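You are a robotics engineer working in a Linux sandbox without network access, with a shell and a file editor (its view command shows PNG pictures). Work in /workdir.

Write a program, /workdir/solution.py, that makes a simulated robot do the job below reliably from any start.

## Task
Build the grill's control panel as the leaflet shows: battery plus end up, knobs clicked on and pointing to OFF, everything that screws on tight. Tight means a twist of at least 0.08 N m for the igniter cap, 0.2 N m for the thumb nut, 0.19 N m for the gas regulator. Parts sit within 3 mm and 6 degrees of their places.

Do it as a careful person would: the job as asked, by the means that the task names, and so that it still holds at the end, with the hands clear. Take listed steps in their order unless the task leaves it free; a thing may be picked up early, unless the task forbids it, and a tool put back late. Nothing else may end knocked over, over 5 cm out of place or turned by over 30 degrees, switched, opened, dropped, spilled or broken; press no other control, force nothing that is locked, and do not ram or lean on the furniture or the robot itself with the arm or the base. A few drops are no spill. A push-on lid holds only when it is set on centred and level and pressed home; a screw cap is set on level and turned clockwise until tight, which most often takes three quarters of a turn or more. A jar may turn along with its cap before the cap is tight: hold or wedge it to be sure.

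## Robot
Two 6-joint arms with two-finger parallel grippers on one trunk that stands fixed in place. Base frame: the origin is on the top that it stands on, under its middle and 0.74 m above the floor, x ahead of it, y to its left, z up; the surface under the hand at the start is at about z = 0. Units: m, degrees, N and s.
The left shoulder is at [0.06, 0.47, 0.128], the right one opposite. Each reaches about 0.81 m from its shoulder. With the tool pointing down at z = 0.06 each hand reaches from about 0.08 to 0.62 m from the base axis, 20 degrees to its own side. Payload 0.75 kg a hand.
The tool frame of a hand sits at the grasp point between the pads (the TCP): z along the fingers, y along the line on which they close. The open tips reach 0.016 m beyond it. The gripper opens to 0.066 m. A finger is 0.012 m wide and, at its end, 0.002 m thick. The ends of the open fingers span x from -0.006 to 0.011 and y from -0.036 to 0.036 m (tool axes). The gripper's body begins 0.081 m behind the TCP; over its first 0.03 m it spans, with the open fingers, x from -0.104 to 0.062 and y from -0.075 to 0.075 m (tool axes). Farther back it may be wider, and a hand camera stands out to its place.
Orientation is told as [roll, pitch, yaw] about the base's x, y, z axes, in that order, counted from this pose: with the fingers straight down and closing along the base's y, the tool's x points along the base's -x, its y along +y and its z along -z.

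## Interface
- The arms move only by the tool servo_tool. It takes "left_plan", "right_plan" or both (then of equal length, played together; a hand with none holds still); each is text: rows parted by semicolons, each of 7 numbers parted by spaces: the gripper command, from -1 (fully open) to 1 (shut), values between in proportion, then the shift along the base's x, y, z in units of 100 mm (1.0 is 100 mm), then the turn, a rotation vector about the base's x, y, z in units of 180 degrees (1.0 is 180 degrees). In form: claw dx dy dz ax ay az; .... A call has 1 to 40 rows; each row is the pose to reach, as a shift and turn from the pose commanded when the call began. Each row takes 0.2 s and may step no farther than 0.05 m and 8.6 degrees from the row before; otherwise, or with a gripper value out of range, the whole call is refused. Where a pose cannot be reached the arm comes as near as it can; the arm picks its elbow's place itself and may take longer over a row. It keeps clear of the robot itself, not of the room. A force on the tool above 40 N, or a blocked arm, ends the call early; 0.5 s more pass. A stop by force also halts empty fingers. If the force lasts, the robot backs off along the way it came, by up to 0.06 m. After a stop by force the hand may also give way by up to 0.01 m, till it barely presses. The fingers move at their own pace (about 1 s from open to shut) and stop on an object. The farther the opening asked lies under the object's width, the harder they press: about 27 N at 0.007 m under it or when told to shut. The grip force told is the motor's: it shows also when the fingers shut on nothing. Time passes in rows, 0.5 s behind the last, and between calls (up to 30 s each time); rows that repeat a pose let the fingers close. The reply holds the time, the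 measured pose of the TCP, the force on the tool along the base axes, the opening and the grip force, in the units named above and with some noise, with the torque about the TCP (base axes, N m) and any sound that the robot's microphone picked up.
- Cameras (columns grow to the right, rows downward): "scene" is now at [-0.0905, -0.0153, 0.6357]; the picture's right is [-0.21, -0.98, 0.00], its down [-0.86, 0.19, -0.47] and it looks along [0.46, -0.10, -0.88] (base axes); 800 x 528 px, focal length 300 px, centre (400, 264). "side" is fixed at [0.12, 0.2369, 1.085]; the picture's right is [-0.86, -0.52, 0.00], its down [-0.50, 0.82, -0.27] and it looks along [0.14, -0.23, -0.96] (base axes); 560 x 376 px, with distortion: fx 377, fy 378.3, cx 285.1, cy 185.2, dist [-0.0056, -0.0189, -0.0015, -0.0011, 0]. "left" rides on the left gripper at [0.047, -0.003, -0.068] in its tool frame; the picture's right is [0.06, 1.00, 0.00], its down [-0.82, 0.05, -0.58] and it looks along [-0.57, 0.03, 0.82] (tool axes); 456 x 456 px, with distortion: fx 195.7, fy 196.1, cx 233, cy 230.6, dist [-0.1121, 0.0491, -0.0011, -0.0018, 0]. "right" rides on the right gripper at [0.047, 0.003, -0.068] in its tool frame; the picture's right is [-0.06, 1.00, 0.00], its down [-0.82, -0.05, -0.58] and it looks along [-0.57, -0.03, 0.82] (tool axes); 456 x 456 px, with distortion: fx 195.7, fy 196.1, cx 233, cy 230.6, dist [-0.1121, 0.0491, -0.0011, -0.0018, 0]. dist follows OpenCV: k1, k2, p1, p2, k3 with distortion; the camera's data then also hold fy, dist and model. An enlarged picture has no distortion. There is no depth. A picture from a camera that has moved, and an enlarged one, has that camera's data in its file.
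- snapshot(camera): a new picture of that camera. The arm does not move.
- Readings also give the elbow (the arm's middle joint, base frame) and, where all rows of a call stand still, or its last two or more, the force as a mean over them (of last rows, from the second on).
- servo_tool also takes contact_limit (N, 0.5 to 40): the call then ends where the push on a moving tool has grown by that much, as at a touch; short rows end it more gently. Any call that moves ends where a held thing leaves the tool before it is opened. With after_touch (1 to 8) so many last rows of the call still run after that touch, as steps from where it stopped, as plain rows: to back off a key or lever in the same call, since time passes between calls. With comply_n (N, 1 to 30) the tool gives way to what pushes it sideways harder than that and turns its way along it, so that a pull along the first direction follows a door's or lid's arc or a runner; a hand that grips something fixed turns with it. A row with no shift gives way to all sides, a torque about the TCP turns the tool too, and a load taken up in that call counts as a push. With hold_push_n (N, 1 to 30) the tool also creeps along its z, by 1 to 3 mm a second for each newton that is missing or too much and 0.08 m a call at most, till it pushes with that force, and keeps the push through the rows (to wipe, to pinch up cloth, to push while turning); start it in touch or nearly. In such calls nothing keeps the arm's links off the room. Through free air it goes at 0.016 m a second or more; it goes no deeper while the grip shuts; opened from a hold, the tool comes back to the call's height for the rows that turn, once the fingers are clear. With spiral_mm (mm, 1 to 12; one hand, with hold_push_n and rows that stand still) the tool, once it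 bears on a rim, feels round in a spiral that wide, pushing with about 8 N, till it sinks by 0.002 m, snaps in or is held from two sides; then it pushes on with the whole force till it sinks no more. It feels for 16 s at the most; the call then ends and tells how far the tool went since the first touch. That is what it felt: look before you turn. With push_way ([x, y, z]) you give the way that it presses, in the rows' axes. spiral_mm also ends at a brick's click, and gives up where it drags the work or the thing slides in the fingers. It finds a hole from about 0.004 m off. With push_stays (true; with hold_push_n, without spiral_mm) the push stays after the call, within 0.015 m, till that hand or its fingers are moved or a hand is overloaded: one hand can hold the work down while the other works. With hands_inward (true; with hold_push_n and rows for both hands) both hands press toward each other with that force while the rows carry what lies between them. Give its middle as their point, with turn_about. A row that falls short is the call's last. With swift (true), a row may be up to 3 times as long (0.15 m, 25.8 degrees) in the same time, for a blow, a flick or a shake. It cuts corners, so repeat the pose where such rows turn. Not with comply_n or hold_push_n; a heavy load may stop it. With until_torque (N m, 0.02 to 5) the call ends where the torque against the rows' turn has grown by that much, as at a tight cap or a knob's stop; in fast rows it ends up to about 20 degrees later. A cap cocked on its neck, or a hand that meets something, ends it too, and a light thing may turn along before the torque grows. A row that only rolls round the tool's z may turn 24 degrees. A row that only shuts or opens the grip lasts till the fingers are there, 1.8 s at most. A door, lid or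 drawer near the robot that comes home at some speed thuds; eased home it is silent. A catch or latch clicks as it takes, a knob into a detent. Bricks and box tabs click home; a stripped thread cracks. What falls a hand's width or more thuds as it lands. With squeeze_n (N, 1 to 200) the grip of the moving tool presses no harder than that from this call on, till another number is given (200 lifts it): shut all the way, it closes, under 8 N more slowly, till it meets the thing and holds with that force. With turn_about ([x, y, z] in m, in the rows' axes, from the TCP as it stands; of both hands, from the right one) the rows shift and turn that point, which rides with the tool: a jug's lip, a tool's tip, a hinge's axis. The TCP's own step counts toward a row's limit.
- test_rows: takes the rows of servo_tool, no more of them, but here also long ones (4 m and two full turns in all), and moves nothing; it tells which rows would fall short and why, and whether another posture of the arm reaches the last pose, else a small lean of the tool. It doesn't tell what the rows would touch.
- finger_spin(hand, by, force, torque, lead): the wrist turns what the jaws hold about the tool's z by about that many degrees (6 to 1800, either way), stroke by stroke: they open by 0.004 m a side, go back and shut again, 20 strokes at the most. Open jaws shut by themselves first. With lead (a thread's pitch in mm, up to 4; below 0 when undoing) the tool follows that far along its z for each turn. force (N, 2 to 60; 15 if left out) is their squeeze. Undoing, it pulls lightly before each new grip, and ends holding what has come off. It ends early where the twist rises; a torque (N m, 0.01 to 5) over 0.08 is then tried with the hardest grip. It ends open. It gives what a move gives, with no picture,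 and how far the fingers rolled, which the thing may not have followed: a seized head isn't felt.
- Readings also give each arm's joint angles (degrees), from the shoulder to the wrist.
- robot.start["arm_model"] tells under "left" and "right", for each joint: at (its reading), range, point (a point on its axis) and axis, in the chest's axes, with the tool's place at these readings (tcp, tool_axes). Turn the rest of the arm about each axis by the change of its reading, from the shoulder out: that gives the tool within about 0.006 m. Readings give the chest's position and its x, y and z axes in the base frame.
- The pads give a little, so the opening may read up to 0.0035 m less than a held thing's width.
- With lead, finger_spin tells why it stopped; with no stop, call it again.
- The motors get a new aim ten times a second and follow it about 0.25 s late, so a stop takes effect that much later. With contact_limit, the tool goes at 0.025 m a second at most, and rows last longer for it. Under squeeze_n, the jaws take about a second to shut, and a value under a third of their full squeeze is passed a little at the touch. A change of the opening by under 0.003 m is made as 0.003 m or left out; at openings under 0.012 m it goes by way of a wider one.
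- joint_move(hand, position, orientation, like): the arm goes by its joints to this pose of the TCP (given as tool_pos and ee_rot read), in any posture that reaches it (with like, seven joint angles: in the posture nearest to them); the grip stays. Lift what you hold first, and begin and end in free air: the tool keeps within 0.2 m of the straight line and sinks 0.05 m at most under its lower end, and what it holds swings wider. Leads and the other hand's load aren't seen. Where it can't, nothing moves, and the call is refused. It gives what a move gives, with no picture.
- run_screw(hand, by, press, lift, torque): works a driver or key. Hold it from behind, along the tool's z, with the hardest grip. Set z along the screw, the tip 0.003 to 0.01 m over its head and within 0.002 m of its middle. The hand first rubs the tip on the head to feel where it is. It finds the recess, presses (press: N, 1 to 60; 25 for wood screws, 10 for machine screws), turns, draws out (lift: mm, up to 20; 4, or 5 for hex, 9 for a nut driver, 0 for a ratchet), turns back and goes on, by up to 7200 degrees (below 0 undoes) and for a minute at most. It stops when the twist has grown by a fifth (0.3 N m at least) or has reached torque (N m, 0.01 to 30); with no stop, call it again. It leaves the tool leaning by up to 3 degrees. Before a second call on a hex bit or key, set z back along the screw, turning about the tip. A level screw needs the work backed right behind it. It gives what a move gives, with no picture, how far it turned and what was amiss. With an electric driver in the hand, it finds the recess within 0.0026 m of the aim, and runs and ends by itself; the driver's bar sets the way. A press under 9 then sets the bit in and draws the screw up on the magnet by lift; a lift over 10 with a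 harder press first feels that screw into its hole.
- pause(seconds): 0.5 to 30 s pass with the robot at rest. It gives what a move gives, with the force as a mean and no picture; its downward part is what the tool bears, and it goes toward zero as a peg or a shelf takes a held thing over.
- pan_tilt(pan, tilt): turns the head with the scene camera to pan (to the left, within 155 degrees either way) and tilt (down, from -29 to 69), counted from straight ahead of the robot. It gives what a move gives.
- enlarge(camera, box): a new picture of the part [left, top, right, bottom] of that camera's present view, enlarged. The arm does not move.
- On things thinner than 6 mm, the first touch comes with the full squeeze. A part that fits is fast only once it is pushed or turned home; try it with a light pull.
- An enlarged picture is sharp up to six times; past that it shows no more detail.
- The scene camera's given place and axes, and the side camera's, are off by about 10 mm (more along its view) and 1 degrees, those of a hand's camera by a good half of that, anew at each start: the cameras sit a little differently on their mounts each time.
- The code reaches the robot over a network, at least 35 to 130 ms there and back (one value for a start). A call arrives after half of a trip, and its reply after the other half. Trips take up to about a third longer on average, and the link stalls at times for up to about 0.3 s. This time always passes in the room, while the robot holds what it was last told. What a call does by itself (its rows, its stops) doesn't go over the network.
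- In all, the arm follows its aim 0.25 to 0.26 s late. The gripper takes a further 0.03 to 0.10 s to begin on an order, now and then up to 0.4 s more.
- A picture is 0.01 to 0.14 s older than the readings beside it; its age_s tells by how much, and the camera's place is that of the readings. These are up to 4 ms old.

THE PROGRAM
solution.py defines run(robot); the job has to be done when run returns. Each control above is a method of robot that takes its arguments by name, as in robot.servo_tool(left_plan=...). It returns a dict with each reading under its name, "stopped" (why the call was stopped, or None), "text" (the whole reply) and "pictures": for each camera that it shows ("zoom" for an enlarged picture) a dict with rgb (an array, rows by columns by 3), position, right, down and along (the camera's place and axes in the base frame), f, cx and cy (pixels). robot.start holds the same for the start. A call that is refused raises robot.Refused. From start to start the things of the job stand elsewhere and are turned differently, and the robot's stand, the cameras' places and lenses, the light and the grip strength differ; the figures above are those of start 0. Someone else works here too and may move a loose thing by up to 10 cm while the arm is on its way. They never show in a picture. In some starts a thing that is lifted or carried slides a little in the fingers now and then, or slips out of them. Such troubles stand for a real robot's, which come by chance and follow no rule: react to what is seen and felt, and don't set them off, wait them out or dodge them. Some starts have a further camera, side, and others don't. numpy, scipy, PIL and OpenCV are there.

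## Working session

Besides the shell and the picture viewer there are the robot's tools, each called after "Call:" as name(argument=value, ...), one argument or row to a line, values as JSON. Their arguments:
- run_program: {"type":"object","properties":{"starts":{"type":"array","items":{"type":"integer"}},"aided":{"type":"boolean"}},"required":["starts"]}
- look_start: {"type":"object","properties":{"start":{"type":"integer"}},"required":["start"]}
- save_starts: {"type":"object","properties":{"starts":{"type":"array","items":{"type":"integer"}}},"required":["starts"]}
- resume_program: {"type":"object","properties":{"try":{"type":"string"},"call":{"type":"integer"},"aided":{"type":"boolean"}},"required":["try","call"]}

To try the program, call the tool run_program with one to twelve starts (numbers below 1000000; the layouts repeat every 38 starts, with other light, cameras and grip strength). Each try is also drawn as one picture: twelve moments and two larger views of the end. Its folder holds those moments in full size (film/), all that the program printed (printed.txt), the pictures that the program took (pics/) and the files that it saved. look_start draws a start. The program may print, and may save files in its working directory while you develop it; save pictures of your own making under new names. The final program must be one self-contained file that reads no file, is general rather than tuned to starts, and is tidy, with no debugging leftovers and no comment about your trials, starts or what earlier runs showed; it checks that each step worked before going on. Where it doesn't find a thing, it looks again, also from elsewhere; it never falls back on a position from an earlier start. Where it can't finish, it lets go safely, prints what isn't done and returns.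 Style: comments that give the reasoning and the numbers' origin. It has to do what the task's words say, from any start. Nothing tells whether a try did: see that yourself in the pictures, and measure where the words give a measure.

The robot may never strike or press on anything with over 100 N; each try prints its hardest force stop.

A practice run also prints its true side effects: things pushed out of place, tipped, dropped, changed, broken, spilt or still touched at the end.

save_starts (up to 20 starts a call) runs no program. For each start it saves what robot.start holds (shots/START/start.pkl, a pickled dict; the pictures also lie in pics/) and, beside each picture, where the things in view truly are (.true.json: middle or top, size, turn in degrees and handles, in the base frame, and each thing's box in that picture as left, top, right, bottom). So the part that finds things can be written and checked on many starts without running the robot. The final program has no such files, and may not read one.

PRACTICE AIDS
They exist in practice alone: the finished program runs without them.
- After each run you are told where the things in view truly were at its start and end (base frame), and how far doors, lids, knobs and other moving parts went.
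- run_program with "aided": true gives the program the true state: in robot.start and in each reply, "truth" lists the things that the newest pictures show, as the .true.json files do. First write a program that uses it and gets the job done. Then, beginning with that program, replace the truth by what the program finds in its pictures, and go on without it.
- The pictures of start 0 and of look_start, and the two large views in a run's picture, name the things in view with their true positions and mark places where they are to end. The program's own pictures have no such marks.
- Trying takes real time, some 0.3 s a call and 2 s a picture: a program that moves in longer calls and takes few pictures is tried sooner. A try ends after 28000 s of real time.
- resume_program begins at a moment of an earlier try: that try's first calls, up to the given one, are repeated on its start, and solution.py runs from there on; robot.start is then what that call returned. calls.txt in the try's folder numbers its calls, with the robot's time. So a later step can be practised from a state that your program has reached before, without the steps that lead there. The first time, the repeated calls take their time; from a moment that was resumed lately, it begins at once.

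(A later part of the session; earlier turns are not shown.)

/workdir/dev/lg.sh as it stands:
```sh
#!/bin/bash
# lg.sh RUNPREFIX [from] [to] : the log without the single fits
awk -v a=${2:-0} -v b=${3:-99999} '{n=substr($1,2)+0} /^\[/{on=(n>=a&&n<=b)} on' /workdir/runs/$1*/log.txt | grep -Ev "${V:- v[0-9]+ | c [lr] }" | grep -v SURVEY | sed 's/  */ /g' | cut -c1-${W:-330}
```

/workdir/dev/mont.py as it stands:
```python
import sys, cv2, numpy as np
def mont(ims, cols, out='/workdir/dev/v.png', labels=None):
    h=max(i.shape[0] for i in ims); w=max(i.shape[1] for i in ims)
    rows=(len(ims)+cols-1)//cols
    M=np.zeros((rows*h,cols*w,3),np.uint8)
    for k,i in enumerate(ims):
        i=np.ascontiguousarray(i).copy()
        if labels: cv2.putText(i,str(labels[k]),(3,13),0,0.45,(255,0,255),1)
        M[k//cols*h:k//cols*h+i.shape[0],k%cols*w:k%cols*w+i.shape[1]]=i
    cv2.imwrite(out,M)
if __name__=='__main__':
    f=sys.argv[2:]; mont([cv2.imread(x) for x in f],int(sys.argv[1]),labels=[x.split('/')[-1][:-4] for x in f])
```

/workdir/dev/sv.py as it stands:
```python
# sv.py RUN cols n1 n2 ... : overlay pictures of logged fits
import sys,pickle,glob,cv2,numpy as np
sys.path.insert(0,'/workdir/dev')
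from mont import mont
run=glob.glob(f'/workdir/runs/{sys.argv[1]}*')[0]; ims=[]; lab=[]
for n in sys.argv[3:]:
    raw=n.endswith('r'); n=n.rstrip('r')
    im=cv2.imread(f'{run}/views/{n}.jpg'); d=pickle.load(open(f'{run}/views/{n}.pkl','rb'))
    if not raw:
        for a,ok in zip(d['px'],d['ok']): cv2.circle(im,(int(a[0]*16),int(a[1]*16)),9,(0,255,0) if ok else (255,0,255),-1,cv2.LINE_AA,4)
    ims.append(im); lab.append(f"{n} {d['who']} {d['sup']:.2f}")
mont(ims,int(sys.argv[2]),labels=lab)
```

Call:
run_program(
  starts=[16,17,18,19,0,1,3,5,7],
  aided=true,
)

```text
start 16: the program ran to its end; ended at 1484 s after 1025 calls; force stops 0; side effects: none; picture: runs/041_start16/film.png
truly, at the start (base frame, m): gas manifold middle [0.305, 0.093, 0.036], turned -88.0 degrees; gas valve middle [0.095, 0.149, 0.031], turned -104.0 degrees; knob bezel middle [0.415, 0.482, 0.007], turned -167.0 degrees; gas valve middle [0.404, 0.321, 0.031], turned -92.0 degrees; knob bezel middle [0.044, 0.26, 0.007], turned -16.0 degrees; gas valve middle [0.325, 0.391, 0.031], turned -85.0 degrees; knob bezel middle [0.145, -0.045, 0.007], turned 0.0 degrees; spark igniter middle [0.205, 0.416, 0.026], turned 171.0 degrees; igniter battery middle [0.178, 0.008, 0.025], turned -41.0 degrees; front panel middle [0.463, 0.104, 0.007], turned -86.0 degrees; burner knob middle [0.416, -0.229, 0.013], turned -11.0 degrees; burner knob middle [0.026, -0.304, 0.013], turned -69.0 degrees; burner knob middle [0.34, -0.304, 0.013], turned 71.0 degrees; thumb nut middle [0.432, -0.091, 0.008], turned 19.0 degrees; thumb nut middle [0.479, -0.152, 0.008], turned -69.0 degrees; igniter cap middle [0.077, -0.177, 0.015], turned -117.0 degrees
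truly, at the end (base frame, m): gas manifold middle [0.304, 0.093, 0.036], turned -88.0 degrees; gas valve middle [0.313, 0.027, 0.051], turned -88.0 degrees; knob bezel middle [0.302, 0.149, 0.06], turned -164.0 degrees; gas valve middle [0.309, 0.151, 0.051], turned -89.0 degrees; knob bezel middle [0.304, 0.088, 0.06], turned -31.0 degrees; gas valve middle [0.311, 0.089, 0.051], turned -88.0 degrees; knob bezel middle [0.306, 0.026, 0.06], turned -148.0 degrees; spark igniter middle [0.309, -0.039, 0.046], turned -91.0 degrees; igniter battery middle [0.308, -0.039, 0.055], turned 51.0 degrees; front panel middle [0.304, 0.057, 0.052], turned -88.0 degrees; burner knob middle [0.304, 0.089, 0.081], turned -88.0 degrees; burner knob middle [0.306, 0.026, 0.081], turned -88.0 degrees; burner knob middle [0.302, 0.151, 0.081], turned -89.0 degrees; thumb nut middle [0.311, -0.086, 0.066], turned 57.0 degrees; thumb nut middle [0.3, 0.203, 0.066], turned -147.0 degrees; igniter cap middle [0.309, -0.039, 0.077], turned 168.0 degrees
! 585 the bezel does not sit in its place
All parts are mounted.
mounted 16 cpu 114 wall 1325

start 17: the program ran to its end; ended at 1340 s after 957 calls; force stops 0; side effects: none; picture: runs/041_start17/film.png
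truly, at the start (base frame, m): gas manifold middle [0.333, 0.031, 0.036], turned -91.0 degrees; gas valve middle [0.515, 0.275, 0.031], turned -105.0 degrees; knob bezel middle [0.186, 0.277, 0.007], turned 100.0 degrees; gas valve middle [0.166, -0.023, 0.031], turned 81.0 degrees; knob bezel middle [0.289, 0.437, 0.007], turned -26.0 degrees; gas valve middle [0.351, 0.29, 0.031], turned 76.0 degrees; knob bezel middle [0.455, -0.173, 0.007], turned -44.0 degrees; spark igniter middle [0.253, 0.342, 0.026], turned 160.0 degrees; igniter battery middle [0.46, -0.298, 0.025], turned -62.0 degrees; front panel middle [0.476, 0.074, 0.007], turned -95.0 degrees; burner knob middle [0.245, -0.398, 0.013], turned -26.0 degrees; burner knob middle [0.177, -0.156, 0.013], turned -100.0 degrees; burner knob middle [0.217, -0.082, 0.013], turned 133.0 degrees; thumb nut middle [0.29, -0.252, 0.008], turned -135.0 degrees; thumb nut middle [0.218, 0.165, 0.008], turned -172.0 degrees; igniter cap middle [0.038, -0.117, 0.015], turned -144.0 degrees
truly, at the end (base frame, m): gas manifold middle [0.329, 0.033, 0.036], turned -90.0 degrees; gas valve middle [0.337, 0.028, 0.051], turned -90.0 degrees; knob bezel middle [0.33, 0.028, 0.06], turned 71.0 degrees; gas valve middle [0.337, -0.034, 0.051], turned -90.0 degrees; knob bezel middle [0.33, 0.089, 0.06], turned -11.0 degrees; gas valve middle [0.336, 0.089, 0.051], turned -90.0 degrees; knob bezel middle [0.33, -0.034, 0.06], turned 151.0 degrees; spark igniter middle [0.329, -0.1, 0.046], turned 87.0 degrees; igniter battery middle [0.33, -0.1, 0.055], turned 135.0 degrees; front panel middle [0.329, -0.003, 0.052], turned -90.0 degrees; burner knob middle [0.33, 0.028, 0.081], turned -90.0 degrees; burner knob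 middle [0.33, -0.034, 0.081], turned -91.0 degrees; burner knob middle [0.329, 0.089, 0.081], turned -90.0 degrees; thumb nut middle [0.329, -0.147, 0.066], turned 119.0 degrees; thumb nut middle [0.329, 0.143, 0.066], turned -179.0 degrees; igniter cap middle [0.329, -0.1, 0.077], turned -123.0 degrees
! 414 the thumb nut is not where it was
All parts are mounted.
mounted 16 cpu 85 wall 1175

start 18: the program ran to its end; ended at 1642 s after 1192 calls; force stops 0; side effects: none; picture: runs/041_start18/film.png
truly, at the start (base frame, m): gas manifold middle [0.33, 0.172, 0.036], turned -86.0 degrees; gas valve middle [0.311, 0.418, 0.031], turned -28.0 degrees; knob bezel middle [0.174, -0.029, 0.007], turned 170.0 degrees; gas valve middle [0.384, 0.431, 0.031], turned 110.0 degrees; knob bezel middle [0.174, 0.239, 0.007], turned -115.0 degrees; gas valve middle [0.221, 0.394, 0.031], turned -46.0 degrees; knob bezel middle [0.241, -0.185, 0.007], turned -99.0 degrees; spark igniter middle [0.474, 0.552, 0.026], turned 2.0 degrees; igniter battery middle [0.457, -0.185, 0.025], turned 86.0 degrees; front panel middle [0.463, 0.175, 0.007], turned -85.0 degrees; burner knob middle [0.105, -0.16, 0.013], turned 8.0 degrees; burner knob middle [0.415, -0.298, 0.013], turned -61.0 degrees; burner knob middle [0.444, -0.078, 0.013], turned -142.0 degrees; thumb nut middle [0.269, -0.085, 0.008], turned -84.0 degrees; thumb nut middle [0.194, -0.086, 0.008], turned -121.0 degrees; igniter cap middle [0.538, -0.015, 0.015], turned -179.0 degrees
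truly, at the end (base frame, m): gas manifold middle [0.329, 0.171, 0.036], turned -86.0 degrees; gas valve middle [0.342, 0.106, 0.051], turned -86.0 degrees; knob bezel middle [0.33, 0.165, 0.06], turned 159.0 degrees; gas valve middle [0.332, 0.228, 0.051], turned -86.0 degrees; knob bezel middle [0.325, 0.228, 0.06], turned -157.0 degrees; gas valve middle [0.337, 0.166, 0.051], turned -87.0 degrees; knob bezel middle [0.335, 0.104, 0.06], turned -96.0 degrees; spark igniter middle [0.339, 0.039, 0.046], turned 91.0 degrees; igniter battery middle [0.338, 0.039, 0.055], turned 61.0 degrees; front panel middle [0.332, 0.136, 0.052], turned -86.0 degrees; burner knob middle [0.335, 0.105, 0.081], turned -86.0 degrees; burner knob middle [0.325, 0.227, 0.081], turned -85.0 degrees; burner knob middle [0.33, 0.166, 0.081], turned -85.0 degrees; thumb nut middle [0.321, 0.281, 0.066], turned -148.0 degrees; thumb nut middle [0.343, -0.008, 0.066], turned -95.0 degrees; igniter cap middle [0.339, 0.039, 0.077], turned -48.0 degrees
! 136 the left arm stopped: stopped in row 5 (left hand): the held thing left the tool; the commanded pose is now the measured one
! 287 the igniter does not sit in its place
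! 996 the igniter cap cannot be brought to its seat
All parts are mounted.
mounted 16 cpu 169 wall 1447

start 19: the program ran to its end; ended at 1464 s after 1019 calls; force stops 0; side effects: none; picture: runs/041_start19/film.png
truly, at the start (base frame, m): gas manifold middle [0.312, -0.02, 0.036], turned -85.0 degrees; gas valve middle [0.183, 0.094, 0.031], turned -10.0 degrees; knob bezel middle [0.085, 0.302, 0.007], turned 35.0 degrees; gas valve middle [0.313, 0.413, 0.031], turned 40.0 degrees; knob bezel middle [0.556, 0.151, 0.007], turned 68.0 degrees; gas valve middle [0.433, 0.172, 0.031], turned -87.0 degrees; knob bezel middle [0.184, -0.179, 0.007], turned 58.0 degrees; spark igniter middle [0.405, 0.279, 0.026], turned 159.0 degrees; igniter battery middle [0.372, -0.276, 0.025], turned 46.0 degrees; front panel middle [0.488, -0.08, 0.007], turned -93.0 degrees; burner knob middle [0.136, -0.312, 0.013], turned 47.0 degrees; burner knob middle [0.486, -0.305, 0.013], turned -126.0 degrees; burner knob middle [0.424, -0.297, 0.013], turned 108.0 degrees; thumb nut middle [0.254, -0.404, 0.008], turned 147.0 degrees; thumb nut middle [0.37, -0.524, 0.008], turned -59.0 degrees; igniter cap middle [0.262, -0.51, 0.015], turned -47.0 degrees
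truly, at the end (base frame, m): gas manifold middle [0.312, -0.02, 0.036], turned -85.0 degrees; gas valve middle [0.32, -0.025, 0.051], turned -85.0 degrees; knob bezel middle [0.32, -0.087, 0.06], turned 137.0 degrees; gas valve middle [0.314, 0.037, 0.051], turned -85.0 degrees; knob bezel middle [0.308, 0.036, 0.06], turned -32.0 degrees; gas valve middle [0.325, -0.087, 0.051], turned -85.0 degrees; knob bezel middle [0.314, -0.024, 0.06], turned 82.0 degrees; spark igniter middle [0.324, -0.153, 0.046], turned 92.0 degrees; igniter battery middle [0.324, -0.153, 0.055], turned -178.0 degrees; front panel middle [0.316, -0.055, 0.052], turned -85.0 degrees; burner knob middle [0.318, -0.088, 0.081], turned -85.0 degrees; burner knob middle [0.307, 0.036, 0.081], turned -85.0 degrees; burner knob middle [0.313, -0.025, 0.081], turned -85.0 degrees; thumb nut middle [0.328, -0.2, 0.066], turned 67.0 degrees; thumb nut middle [0.302, 0.089, 0.066], turned 121.0 degrees; igniter cap middle [0.324, -0.153, 0.077], turned 45.0 degrees
! 97 the left arm stopped: stopped in row 5 (left hand): the held thing left the tool; the commanded pose is now the measured one
! 630 the bezel is not where it was
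All parts are mounted.
mounted 16 cpu 117 wall 1306

start 0: the program ran to its end; ended at 1619 s after 1104 calls; force stops 0; side effects: none; picture: runs/041_start0/film.png
truly, at the start (base frame, m): gas manifold middle [0.334, -0.022, 0.036], turned -88.0 degrees; gas valve middle [0.107, 0.174, 0.031], turned -41.0 degrees; knob bezel middle [0.062, 0.322, 0.007], turned -112.0 degrees; gas valve middle [0.218, 0.005, 0.031], turned 135.0 degrees; knob bezel middle [0.258, -0.274, 0.007], turned 110.0 degrees; gas valve middle [0.296, 0.287, 0.031], turned -85.0 degrees; knob bezel middle [0.128, -0.364, 0.007], turned 174.0 degrees; spark igniter middle [0.379, 0.234, 0.026], turned 108.0 degrees; igniter battery middle [0.239, -0.059, 0.025], turned 58.0 degrees; front panel middle [0.515, 0.11, 0.007], turned 82.0 degrees; burner knob middle [0.451, -0.195, 0.013], turned -26.0 degrees; burner knob middle [0.473, -0.383, 0.013], turned -172.0 degrees; burner knob middle [0.311, -0.393, 0.013], turned 17.0 degrees; thumb nut middle [0.385, -0.269, 0.008], turned 143.0 degrees; thumb nut middle [0.381, -0.533, 0.008], turned 136.0 degrees; igniter cap middle [0.108, 0.005, 0.015], turned -161.0 degrees
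truly, at the end (base frame, m): gas manifold middle [0.33, -0.022, 0.036], turned -89.0 degrees; gas valve middle [0.339, -0.088, 0.051], turned -88.0 degrees; knob bezel middle [0.332, -0.088, 0.06], turned 98.0 degrees; gas valve middle [0.337, -0.027, 0.051], turned -89.0 degrees; knob bezel middle [0.33, 0.035, 0.06], turned -23.0 degrees; gas valve middle [0.335, 0.036, 0.051], turned -89.0 degrees; knob bezel middle [0.332, -0.026, 0.06], turned -66.0 degrees; spark igniter middle [0.333, -0.155, 0.046], turned 89.0 degrees; igniter battery middle [0.334, -0.154, 0.055], turned 118.0 degrees; front panel middle [0.331, -0.057, 0.052], turned -89.0 degrees; burner knob middle [0.328, 0.035, 0.081], turned -89.0 degrees; burner knob middle [0.332, -0.089, 0.081], turned -90.0 degrees; burner knob middle [0.33, -0.027, 0.081], turned -89.0 degrees; thumb nut middle [0.334, -0.202, 0.066], turned -16.0 degrees; thumb nut middle [0.327, 0.088, 0.066], turned 160.0 degrees; igniter cap middle [0.333, -0.155, 0.077], turned -120.0 degrees
All parts are mounted.
mounted 16 cpu 74 wall 1369

start 1: the program ran to its end; ended at 1448 s after 948 calls; force stops 0; side effects: none; picture: runs/041_start1/film.png
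truly, at the start (base frame, m): gas manifold middle [0.333, -0.084, 0.036], turned -92.0 degrees; gas valve middle [0.248, 0.221, 0.031], turned -92.0 degrees; knob bezel middle [0.266, 0.383, 0.007], turned 21.0 degrees; gas valve middle [0.486, 0.2, 0.031], turned -30.0 degrees; knob bezel middle [0.378, 0.167, 0.007], turned 20.0 degrees; gas valve middle [0.223, 0.131, 0.031], turned -148.0 degrees; knob bezel middle [0.084, -0.059, 0.007], turned -33.0 degrees; spark igniter middle [0.106, 0.194, 0.026], turned -73.0 degrees; igniter battery middle [0.184, -0.09, 0.025], turned -98.0 degrees; front panel middle [0.462, -0.027, 0.007], turned -89.0 degrees; burner knob middle [0.31, -0.396, 0.013], turned 44.0 degrees; burner knob middle [0.475, -0.429, 0.013], turned -109.0 degrees; burner knob middle [0.259, -0.456, 0.013], turned -9.0 degrees; thumb nut middle [0.538, -0.078, 0.008], turned -33.0 degrees; thumb nut middle [0.16, 0.006, 0.008], turned -49.0 degrees; igniter cap middle [0.175, -0.342, 0.015], turned -43.0 degrees
truly, at the end (base frame, m): gas manifold middle [0.333, -0.084, 0.036], turned -93.0 degrees; gas valve middle [0.337, -0.15, 0.051], turned -93.0 degrees; knob bezel middle [0.334, -0.089, 0.06], turned -72.0 degrees; gas valve middle [0.343, -0.027, 0.051], turned -93.0 degrees; knob bezel middle [0.336, -0.026, 0.06], turned 136.0 degrees; gas valve middle [0.34, -0.089, 0.051], turned -93.0 degrees; knob bezel middle [0.33, -0.149, 0.06], turned -20.0 degrees; spark igniter middle [0.327, -0.216, 0.046], turned -96.0 degrees; igniter battery middle [0.326, -0.217, 0.055], turned -163.0 degrees; front panel middle [0.332, -0.118, 0.052], turned -93.0 degrees; burner knob middle [0.333, -0.089, 0.081], turned -93.0 degrees; burner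 knob middle [0.336, -0.027, 0.081], turned -93.0 degrees; burner knob middle [0.331, -0.15, 0.081], turned -93.0 degrees; thumb nut middle [0.325, -0.264, 0.066], turned -74.0 degrees; thumb nut middle [0.338, 0.026, 0.066], turned -43.0 degrees; igniter cap middle [0.327, -0.216, 0.077], turned -170.0 degrees
All parts are mounted.
mounted 16 cpu 79 wall 1221

start 3: the program ran to its end; ended at 1315 s after 890 calls; force stops 0; side effects: none; picture: runs/041_start3/film.png
truly, at the start (base frame, m): gas manifold middle [0.356, 0.017, 0.036], turned -92.0 degrees; gas valve middle [0.462, 0.356, 0.031], turned -64.0 degrees; knob bezel middle [0.195, 0.364, 0.007], turned -90.0 degrees; gas valve middle [0.253, 0.406, 0.031], turned 177.0 degrees; knob bezel middle [0.194, -0.053, 0.007], turned -28.0 degrees; gas valve middle [0.198, 0.529, 0.031], turned -8.0 degrees; knob bezel middle [0.184, 0.035, 0.007], turned -104.0 degrees; spark igniter middle [0.367, 0.265, 0.026], turned 153.0 degrees; igniter battery middle [0.287, -0.251, 0.025], turned 104.0 degrees; front panel middle [0.519, -0.158, 0.007], turned -87.0 degrees; burner knob middle [0.096, -0.24, 0.013], turned 3.0 degrees; burner knob middle [0.329, -0.308, 0.013], turned -169.0 degrees; burner knob middle [0.217, -0.199, 0.013], turned 52.0 degrees; thumb nut middle [0.451, -0.125, 0.008], turned -169.0 degrees; thumb nut middle [0.295, -0.428, 0.008], turned 138.0 degrees; igniter cap middle [0.228, -0.267, 0.015], turned 134.0 degrees
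truly, at the end (base frame, m): gas manifold middle [0.353, 0.017, 0.036], turned -91.0 degrees; gas valve middle [0.361, 0.074, 0.051], turned -92.0 degrees; knob bezel middle [0.354, 0.075, 0.06], turned -46.0 degrees; gas valve middle [0.36, 0.013, 0.051], turned -91.0 degrees; knob bezel middle [0.352, 0.013, 0.06], turned -179.0 degrees; knob bezel middle [0.35, -0.049, 0.06], turned -90.0 degrees; spark igniter middle [0.349, -0.116, 0.046], turned -95.0 degrees; igniter battery middle [0.35, -0.115, 0.055], turned 86.0 degrees; front panel middle [0.351, -0.017, 0.052], turned -91.0 degrees; burner knob middle [0.354, 0.074, 0.081], turned -92.0 degrees; burner knob middle [0.351, -0.049, 0.081], turned -91.0 degrees; burner knob middle [0.353, 0.013, 0.081], turned -91.0 degrees; thumb nut middle [0.348, -0.163, 0.066], turned -44.0 degrees; thumb nut middle [0.355, 0.127, 0.066], turned 144.0 degrees; igniter cap middle [0.349, -0.116, 0.077], turned 99.0 degrees; gas regulator middle [0.357, 0.19, 0.067], turned -50.0 degrees
All parts are mounted.
mounted 16 cpu 61 wall 1139

start 5: the program ran to its end; ended at 1391 s after 942 calls; force stops 0; side effects: none; picture: runs/041_start5/film.png
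truly, at the start (base frame, m): gas manifold middle [0.35, 0.079, 0.036], turned -92.0 degrees; gas valve middle [0.176, 0.22, 0.031], turned -115.0 degrees; knob bezel middle [0.22, -0.111, 0.007], turned 99.0 degrees; gas valve middle [0.197, 0.05, 0.031], turned 165.0 degrees; knob bezel middle [0.172, 0.148, 0.007], turned -61.0 degrees; gas valve middle [0.392, 0.316, 0.031], turned -65.0 degrees; knob bezel middle [0.117, 0.067, 0.007], turned 122.0 degrees; spark igniter middle [0.132, 0.316, 0.026], turned 162.0 degrees; igniter battery middle [0.282, -0.179, 0.025], turned -113.0 degrees; front panel middle [0.491, 0.131, 0.007], turned 87.0 degrees; burner knob middle [0.331, -0.364, 0.013], turned 169.0 degrees; burner knob middle [0.527, -0.41, 0.013], turned 115.0 degrees; burner knob middle [0.204, -0.393, 0.013], turned 10.0 degrees; thumb nut middle [0.46, -0.368, 0.008], turned -167.0 degrees; thumb nut middle [0.19, -0.227, 0.008], turned -157.0 degrees; igniter cap middle [0.462, -0.168, 0.015], turned 149.0 degrees
truly, at the end (base frame, m): gas manifold middle [0.349, 0.079, 0.036], turned -92.0 degrees; gas valve middle [0.356, 0.074, 0.051], turned -92.0 degrees; knob bezel middle [0.349, 0.073, 0.06], turned 38.0 degrees; gas valve middle [0.354, 0.012, 0.051], turned -92.0 degrees; knob bezel middle [0.35, 0.135, 0.06], turned -102.0 degrees; gas valve middle [0.358, 0.135, 0.051], turned -92.0 degrees; knob bezel middle [0.346, 0.012, 0.06], turned -77.0 degrees; spark igniter middle [0.343, -0.054, 0.046], turned -95.0 degrees; igniter battery middle [0.344, -0.053, 0.055], turned -7.0 degrees; front panel middle [0.346, 0.044, 0.052], turned -92.0 degrees; burner knob middle [0.351, 0.135, 0.081], turned -92.0 degrees; burner knob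 middle [0.349, 0.074, 0.081], turned -92.0 degrees; burner knob middle [0.347, 0.012, 0.081], turned -92.0 degrees; thumb nut middle [0.353, 0.189, 0.066], turned 125.0 degrees; thumb nut middle [0.341, -0.101, 0.066], turned 174.0 degrees; igniter cap middle [0.343, -0.054, 0.077], turned 53.0 degrees
! 236 the panel cannot be brought to its seat
All parts are mounted.
mounted 16 cpu 119 wall 1230

start 7: the program ran to its end; ended at 1395 s after 898 calls; force stops 0; side effects: none; picture: runs/041_start7/film.png
truly, at the start (base frame, m): gas manifold middle [0.34, 0.045, 0.036], turned -90.0 degrees; gas valve middle [0.243, 0.338, 0.031], turned 112.0 degrees; knob bezel middle [0.187, 0.106, 0.007], turned -48.0 degrees; gas valve middle [0.089, 0.301, 0.031], turned 127.0 degrees; knob bezel middle [0.224, -0.049, 0.007], turned 163.0 degrees; gas valve middle [0.246, 0.024, 0.031], turned 105.0 degrees; knob bezel middle [0.102, -0.01, 0.007], turned 92.0 degrees; spark igniter middle [0.31, 0.3, 0.026], turned 174.0 degrees; igniter battery middle [0.423, -0.176, 0.025], turned 167.0 degrees; front panel middle [0.507, 0.147, 0.007], turned -95.0 degrees; burner knob middle [0.249, -0.263, 0.013], turned 153.0 degrees; burner knob middle [0.168, -0.146, 0.013], turned -123.0 degrees; burner knob middle [0.412, -0.227, 0.013], turned -76.0 degrees; thumb nut middle [0.241, 0.172, 0.008], turned -92.0 degrees; thumb nut middle [0.16, 0.004, 0.008], turned 107.0 degrees; igniter cap middle [0.359, -0.362, 0.015], turned 132.0 degrees
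truly, at the end (base frame, m): gas manifold middle [0.339, 0.045, 0.036], turned -90.0 degrees; gas valve middle [0.347, 0.101, 0.051], turned -90.0 degrees; knob bezel middle [0.339, 0.102, 0.06], turned -62.0 degrees; gas valve middle [0.347, -0.022, 0.051], turned -90.0 degrees; knob bezel middle [0.339, 0.04, 0.06], turned 119.0 degrees; gas valve middle [0.346, 0.04, 0.051], turned -90.0 degrees; knob bezel middle [0.339, -0.021, 0.06], turned -73.0 degrees; spark igniter middle [0.339, -0.088, 0.046], turned -93.0 degrees; igniter battery middle [0.339, -0.088, 0.055], turned 135.0 degrees; front panel middle [0.338, 0.01, 0.052], turned -90.0 degrees; burner knob middle [0.339, 0.04, 0.081], turned -90.0 degrees; burner knob middle [0.34, 0.101, 0.081], turned -90.0 degrees; burner knob middle [0.34, -0.022, 0.081], turned -90.0 degrees; thumb nut middle [0.339, 0.155, 0.066], turned -84.0 degrees; thumb nut middle [0.339, -0.135, 0.066], turned 36.0 degrees; igniter cap middle [0.339, -0.088, 0.077], turned 40.0 degrees
All parts are mounted.
mounted 16 cpu 71 wall 1165
```

```bash
cd /workdir; python3 dev/sm.py 041; W=200 dev/lg.sh 041_start16 560 650 | grep -v held; W=200 dev/lg.sh 041_start18 260 350 | grep -v "held\|riddles"
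```

```text
valve 27 first 25 final h [-3.3 -0.2  0.7]
      start1 [106] True [9.3, -0.5]
      start1 [146] True [9.4, -0.7]
igniter 10 first 10 final h [-1.6 -0.4  0.1]
panel 9 first 8 final h [-0.9  0.5  1.2]
      start16 [237] True [8.6, -0.9]
thumb nut 18 first 16 final h [-0.3  0.6  1.8]
      start1 [346] True [4.8, 0.0]
      start5 [355] True [4.2, 4.4, -0.3]
bezel 28 first 28 final h [-7.6 -4.4  0.1]
bezel2 28 first 26 final h [-1.2 -0.   1.9]
      start3 [573] True [3.8, 4.5, -1.0]
      start3 [615] True [3.2, 1.9]
knob 27 first 26 final h [-2.5 -1.1 -0.3]
      start0 [913] True [10.4, -1.1]
battery 9 first 9 final h [-0.9  0.   1.2]
igniter cap 9 first 9 final h [-2.2 -1.2  1.2]
regulator 9 first 8 final h [-0.5  0.2  0.7]
      start5 [893] True [7.2, 0.2]
hover xy [0.5 0.9 1.8] z [-2.3 -1.1  0.   1.1  1.8]
click at Counter({12: 27})
[561] picked w 41.8 F 25.0 hold-nominal [-0. 0. 0.2 0. -0.2 -0. ]
[561] ALIGN [ 5. 0. 53.] q [-48.7 33.7 73.6 -19.2 89.3 -47.7]
[565] aligned [ 1.7 -2.3 46.3 -0.1 -0.1 -0.2] hold-nominal [ 0.1 -0. 0. 0. -0.2 -0. ] TRUE [ 8. 0.7 106. ] foot 99 yaw 59 tilt 0
[569] hover [-0.1 0. -0.8 -0. 0. 0. ] el 69.9 TRUE [ 6. -1.2 93. ] foot 85 yaw 59 tilt 0
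[572] lowered -3.47 [-0.1 -0.3 14.5 0.2 0.1 0.2] F [-3.4 3.6 0.6] TRUE [ 6. -1.2 75. ] foot 68 yaw 59 tilt 1
[572] SUNK bezel True
[578] hover [-0.1 0.1 0.2 0.1 -0.2 -0.3] el 72.24 TRUE [ 6. -1.2 69. ] foot 62 yaw 58 tilt 0
[580] lowered 0.08 [-0.5 -1. 0.6 -0.3 0. 0.3] F [ 0.5 -0.1 10.2] TRUE [ 6.9 -2.2 61. ] foot 54 yaw 59 tilt 0
[580] SUNK bezel True
[585] inspected [ 2.1 -1.6 0.3 0.2 0.1 0. ] misfit 0.23
[585] SETBACK the bezel does not sit in its place TRUE [ 6.9 -2.2 60. ] foot 53 yaw 59 tilt 0
[585] RECOVER
[624] riddles [[398.0, -613.0], [6.0, -611.0], [22.0, -295.0], [14.0, -359.0], [312.0, -620.0], [430.0, -616.0], [250.0, 234.0]] missing []
[626] PICK bezel left final True cost 20.47 w 42 [297.9 86.5 53.3] tilt 0.42 q [-58.1 22.9 87.9 0.4 69.2 -60.2]
[636] picked w 41.8 F 25.0 hold-nominal [ 0.6 -0. 0.4 -0.1 0.1 0.1]
[636] ALIGN [ 5. 0. 53.] q [-57.5 22.7 88.2 0. 69. -59.6]
[640] aligned [-2.9 0.6 43.8 -0. 0.3 -0. ] hold-nominal [ 0.6 0. 0.4 -0.1 0.2 0.1] TRUE [ 4.9 -4.2 104. ] foot 96 yaw 57 tilt 1
[643] hover [-0.3 0. -0.2 0.1 0.3 0.2] el 84.32 TRUE [ 6. -1.2 93. ] foot 85 yaw 57 tilt 1
[646] lowered -4.68 [ 0.3 0.6 13.3 0.2 -0. -0.2] F [-3.6 6.5 -1.4] TRUE [ 5. -0.2 73. ] foot 66 yaw 57 tilt 0
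[646] SUNK bezel True
[649] hover [-0. -0.4 -0.6 -0.1 0.1 -0.1] el 87.29 TRUE [ 6. -1.2 68. ] foot 61 yaw 57 tilt 1
[267] picked w 19.8 F 33.0 hold-nominal [-1.5 0.1 -1.4 -0.1 -0. -0.2]
[267] ALIGN [133. 0. 20.] q [ -56.7 35.5 68.1 0.1 76.3 -150.5]
[271] aligned [ 1. 1. 25.8 0. 0.1 0.5] hold-nominal [-1.6 0.2 -0.7 -0.2 -0. -6.8] TRUE [133.4 1.7 73. ] foot 47 yaw -179 tilt 0
[279] hover [ 0.3 0.3 0. -0. -0.1 0.4] el 66.51 TRUE [133.4 0.7 62. ] foot 35 yaw -179 tilt 0
[282] lowered -1.57 [ 0.1 -0.4 -1.6 -0. 0.1 -0.1] F [-3.9 6.1 8.2] TRUE [134.4 0.6 46. ] foot 20 yaw -180 tilt 0
[282] SUNK igniter True
[287] inspected [ 0.8 -0.2 -0.8 0.1 -0.1 -5.2] misfit 5.21
[287] SETBACK the igniter does not sit in its place TRUE [134.4 0.6 46. ] foot 20 yaw -180 tilt 0
[287] RECOVER
[348] PICK igniter left final True cost 9.75 w 20.5 [343.1 37.9 19.4] tilt 0.09 q [ -56.5 35.5 68. 0. 76.6 -130.4]
```

```bash
cd /workdir && W=220 dev/lg.sh 041_start18 940 1060 | grep -v "held\|riddles" | tail -22;  W=220 dev/lg.sh 041_start5 190 300 | grep -v "held\|riddles" | tail -22 | cut -c1-220
```

```text
[966] ! test_rows {} {'right hand would fall short': 'row 22, 23, 24, 25, 26, 27, 28, 29, 30 (row 22: joint 6 at its end (1 is at the shoulder); short by 0.004 m and 159.0 degrees; another posture of the '}
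[968] ! test_rows {} {'right hand would fall short': 'row 20, 21, 22, 23, 24, 25, 26, 27, 28, 29, 30 (row 20: joint 6 at its end (1 is at the shoulder); short by 0.003 m and 168.0 degrees; another posture'}
[970] ! test_rows {} {'right hand would fall short': 'row 23, 24, 25, 26, 27, 28, 29, 30 (row 23: joint 6 at its end (1 is at the shoulder); short by 0.004 m and 161.0 degrees; another posture of the arm '}
[972] ! test_rows {} {'right hand would fall short': 'row 24, 25, 26, 27, 28, 29, 30 (row 24: joint 6 at its end (1 is at the shoulder); short by 0.005 m and 173.0 degrees; another posture of the arm reac'}
[974] ! test_rows {} {'right hand would fall short': 'row 23, 24, 25, 26, 27, 28, 29, 30 (row 23: joint 6 at its end (1 is at the shoulder); short by 0.004 m and 169.0 degrees; another posture of the arm '}
[976] ! test_rows {} {'right hand would fall short': 'row 20, 21, 22, 23, 24, 25, 26, 27, 28, 29, 30 (row 20: joint 6 at its end (1 is at the shoulder); short by 0.004 m and 177.0 degrees; another posture'}
[978] ! test_rows {} {'right hand would fall short': 'row 24, 25, 26, 27, 28, 29, 30 (row 24: joint 6 at its end (1 is at the shoulder); short by 0.004 m and 166.0 degrees; another posture of the arm reac'}
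[980] ! test_rows {} {'right hand would fall short': 'row 24, 25, 26, 27, 28, 29, 30 (row 24: joint 6 at its end (1 is at the shoulder); short by 0.005 m and 174.0 degrees; another posture of the arm reac'}
[982] ! test_rows {} {'right hand would fall short': 'row 23, 24, 25, 26, 27, 28, 29, 30 (row 23: joint 6 at its end (1 is at the shoulder); short by 0.005 m and 169.0 degrees; another posture of the arm '}
[984] ! test_rows {} {'right hand would fall short': 'row 23, 24, 25, 26, 27, 28, 29, 30 (row 23: joint 6 at its end (1 is at the shoulder); short by 0.003 m and 163.0 degrees; another posture of the arm '}
[986] ! test_rows {} {'right hand would fall short': 'row 24, 25, 26, 27, 28, 29, 30 (row 24: joint 6 at its end (1 is at the shoulder); short by 0.004 m and 172.0 degrees; another posture of the arm reac'}
[988] ! test_rows {} {'right hand would fall short': 'row 22, 23, 24, 25, 26, 27, 28, 29, 30 (row 22: joint 6 at its end (1 is at the shoulder); short by 0.004 m and 160.0 degrees; another posture of the '}
[990] ! test_rows {} {'right hand would fall short': 'row 19, 20, 21, 22, 23, 24, 25, 26, 27, 28, 29, 30 (row 19: joint 6 at its end (1 is at the shoulder); short by 0.003 m and 160.0 degrees; another pos'}
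[992] ! test_rows {} {'right hand would fall short': 'row 20, 21, 22, 23, 24, 25, 26, 27, 28, 29, 30 (row 20: joint 6 at its end (1 is at the shoulder); short by 0.004 m and 167.0 degrees; another posture'}
[994] ! test_rows {} {'right hand would fall short': 'row 22, 23, 24, 25, 26, 27, 28, 29, 30 (row 22: joint 6 at its end (1 is at the shoulder); short by 0.005 m and 169.0 degrees; another posture of the '}
[996] ! test_rows {} {'right hand would fall short': 'row 21, 22, 23, 24, 25, 26, 27, 28, 29, 30 (row 21: joint 6 at its end (1 is at the shoulder); short by 0.005 m and 175.0 degrees; another posture of '}
[996] SETBACK the igniter cap cannot be brought to its seat 
[996] RECOVER
[1040] PICK igniter cap right final False cost 69.03 w 29 [541.1 -18.4 0.9] tilt 0.66 q [43. 52.9 46.6 0.7 54.9 -2.4]
[1052] picked w 27.5 F 33.5 hold-nominal [-0.3 -0.1 -1.1 -0.1 0.1 -0.1]
[1052] SETDOWN [260. -60. 0.] tilt 0.0
[1060] set [ 0.2 -0.8 -0.4 0.1 0.3 0.1] tilt 0.28 TRUE [225.3 -88.9 15. ] foot 0 yaw -19 tilt 0
[207] ! test_rows {} {'left hand would fall short': 'row 27, 28, 29, 30 (row 27: the arm is stretched; short by 0.008 m and 311.0 degrees; another posture of the arm reaches the last pose)'}
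[208] ! test_rows {} {'left hand would fall short': 'row 27, 28, 29, 30 (row 27: joint 6 at its end (1 is at the shoulder); short by 0.001 m and 122.0 degrees; another posture of the arm reaches the last'}
[210] PICK panel left final False cost 18.41 w 58 [491. 128.6 -0.4] tilt 0.32 q [ -38.2 45.8 58.9 0.2 75.1 -125.4]
[224] picked w 58.0 F 32.6 hold-nominal [ 0.8 0.1 -1.3 -0. 0. 0.1]
[224] SETDOWN [480. 420. 0.] tilt 0.0
[232] set [ 1.3 -1.3 1.5 0.1 -0.6 0. ] tilt 0.65 TRUE [-346.4 119. 7. ] foot 0 yaw 32 tilt 0
[233] ! test_rows {} {'left hand would fall short': 'row 27, 28, 29, 30 (row 27: joint 6 at its end (1 is at the shoulder); short by 0.003 m and 60.0 degrees; another posture of the arm reaches the last '}
[234] ! test_rows {} {'left hand would fall short': 'row 27, 28, 29, 30 (row 27: joint 6 at its end (1 is at the shoulder); short by 0.004 m and 61.0 degrees; another posture of the arm reaches the last '}
[235] ! test_rows {} {'left hand would fall short': 'row 27, 28, 29, 30 (row 27: joint 6 at its end (1 is at the shoulder); short by 0.002 m and 58.0 degrees; another posture of the arm reaches the last '}
[236] ! test_rows {} {'left hand would fall short': 'row 27, 28, 29, 30 (row 27: joint 6 at its end (1 is at the shoulder); short by 0.004 m and 63.0 degrees; another posture of the arm reaches the last '}
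[236] SETBACK the panel cannot be brought to its seat TRUE [-346.4 119. 7. ] foot 0 yaw 32 tilt 0
[236] RECOVER
[265] PICK panel left final True cost 13.75 w 58 [481.5 418.8 -0.3] tilt 0.17 q [ -10.3 26.5 94.2 8.2 66. -133.8]
[279] picked w 58.0 F 33.5 hold-nominal [ 0.4 -0.3 -0.4 0.2 0.1 0.2]
[279] ALIGN [35. 0. 45.] q [ -58.1 42.5 56.4 5.5 89.5 -146.3]
[283] aligned [ 2.9 0.8 32.7 -0.1 -0.1 0.1] hold-nominal [ 0.5 -0.3 -0.3 0.1 0. 0.2] TRUE [34. 1.2 85. ] foot 77 yaw 0 tilt 1
[290] hover [-0.1 -0.1 1.4 -0. 0.2 -0.3] el 53.64 TRUE [35.1 -1.8 73. ] foot 65 yaw -1 tilt 1
[293] lowered -0.0 [ 0.5 -0.4 -0. -0. -0.3 0. ] F [ 1.7 -4.5 10.9] TRUE [35. -0.8 52. ] foot 45 yaw -1 tilt 1
[293] SUNK panel True
[298] inspected [ 0.6 -0.3 -0.3 0.2 0.1 0. ] misfit 0.2
[298] MOUNTED panel TRUE [35. -0.8 52. ] foot 45 yaw -1 tilt 0
[298] STATE 5 t None
```

```bash
cd /workdir && V=" c [lr] " W=150 dev/lg.sh 041_start18 286 287 | grep " v[0-9]"; n=$(V=" c [lr] " dev/lg.sh 041_start18 287 287 | grep -oE " v[0-9]+" | head -1 | tr -d ' v'); python3 dev/sv.py 041_start18 3 $((n-1)) $n $((n+1))
cat > dev/t57.py <<'EOF'
# true and inspected offsets of mounted parts
import sys,glob,re,numpy as np,collections
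num=lambda s:np.array(re.findall(r'-?\d+\.?\d*',s),float)
R=collections.defaultdict(list)
for f in sorted(sum([glob.glob(f'/workdir/runs/{a}*/log.txt') for a in sys.argv[1:]],[])):
    for l in open(f):
        if ' ALIGN ' in l: seat=num(l.split('ALIGN')[1])[:2]
        if ' inspected ' in l: ins=num(l.split('inspected')[1])
        if ' MOUNTED ' in l:
            k=l.split('MOUNTED ')[1].split('TRUE')[0].strip()
            t=num(l.split('TRUE')[1]) if 'TRUE' in l else np.full(6,np.nan)
            R[k].append(np.r_[ins[:3],ins[5],t[:2]-seat-((0,7.5) if k=='valve' else 0),t[3],(t[4]+90)%180-90])
np.set_printoptions(precision=1,suppress=True,linewidth=170)
for k,r in R.items():
    r=np.array(r); print(f'{k:12s}',len(r),'insp xy',np.quantile(np.hypot(r[:,0],r[:,1]),[.5,.9,1]),'mean',r[:,:2].mean(0),'z',np.quantile(r[:,2],[0,.5,1]),'| true xy',np.nanquantile(np.hypot(r[:,4],r[:,5]),[.5,.9,1]),'mean',np.nanmean(r[:,4:6],0),'foot',set(r[:,6][~np.isnan(r[:,6])].astype(int).tolist()),*(('yaw',np.quantile(r[:,3],[0,1]),np.nanquantile(r[:,7],[0,1])) if k in('valve','igniter','knob','panel') else ()))
EOF
python3 dev/t57.py 040 041 2>/dev/null
```

```text
[286] v54 sight_work sup 0.83 922 moved [-0.3 0.5 0.6 0.2 0.1 0.1]
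[287] v55 inspect sup 0.82 366 moved [-0.1 -0.8 -0.8 -0.1 -0.1 -5.2]
[287] v56 inspect sup 0.66 403 moved [-0.1 -1. -2.6 0.2 -0.1 -5.7]
[287] v57 inspect sup 0.53 421 moved [-0. -1.1 -3.1 0.2 -0.3 -5.7]
[287] v58 inspect sup 0.66 402 moved [ 0.3 -1.6 -1.7 -0.5 -0.6 -4.6]
[287] v59 inspect sup 0.49 438 moved [ 0.3 -1.4 -1.3 -0.2 -0.8 -4.5]
valve        45 insp xy [0.7 1.  2.2] mean [0.4 0.1] z [-1.1 -0.2  0.7] | true xy [0.9 1.2 1.8] mean [ 0.2 -0.2] foot {20} yaw [-0.7  1.1] [-1.  1.]
igniter      15 insp xy [0.7 0.9 1. ] mean [0.4 0. ] z [-0.9 -0.6  0.7] | true xy [1.  1.4 1.7] mean [0.3 0.1] foot {20} yaw [-1.  1.] [-1.  1.]
panel        15 insp xy [0.8 1.2 1.3] mean [0.2 0.2] z [-0.3  0.   1.5] | true xy [1.  1.5 1.8] mean [-0.1 -0. ] foot {45} yaw [-0.2  0.3] [-1.  0.]
thumb nut    30 insp xy [0.2 0.4 0.9] mean [0.1 0. ] z [-0.5  0.2  1. ] | true xy [0.8 1.2 1.7] mean [0. 0.] foot {59}
bezel        45 insp xy [0.9 1.5 1.7] mean [0.3 0.2] z [-0.9 -0.1  0.8] | true xy [1.2 2.1 2.7] mean [-0.   0.3] foot {53}
knob         45 insp xy [0.7 1.  1.4] mean [0.3 0.3] z [-1.4 -0.6 -0.1] | true xy [1.  1.4 1.9] mean [-0.1  0.4] foot {68} yaw [-1.2  1.1] [-1.  1.]
battery      15 insp xy [0.6 1.1 1.3] mean [0.  0.3] z [-0.2  0.5  0.8] | true xy [1.3 2.  2.5] mean [-0.5  0.5] foot {30}
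igniter cap  15 insp xy [0.9 1.3 1.4] mean [ 0.4 -0.6] z [-1.2 -0.3  0.8] | true xy [1.  1.4 1.4] mean [-0.2  0.1] foot {62}
regulator    15 insp xy [0.2 0.4 0.4] mean [ 0.  -0.1] z [-0.9 -0.3  0.7] | true xy [nan nan nan] mean [nan nan] foot set()
```

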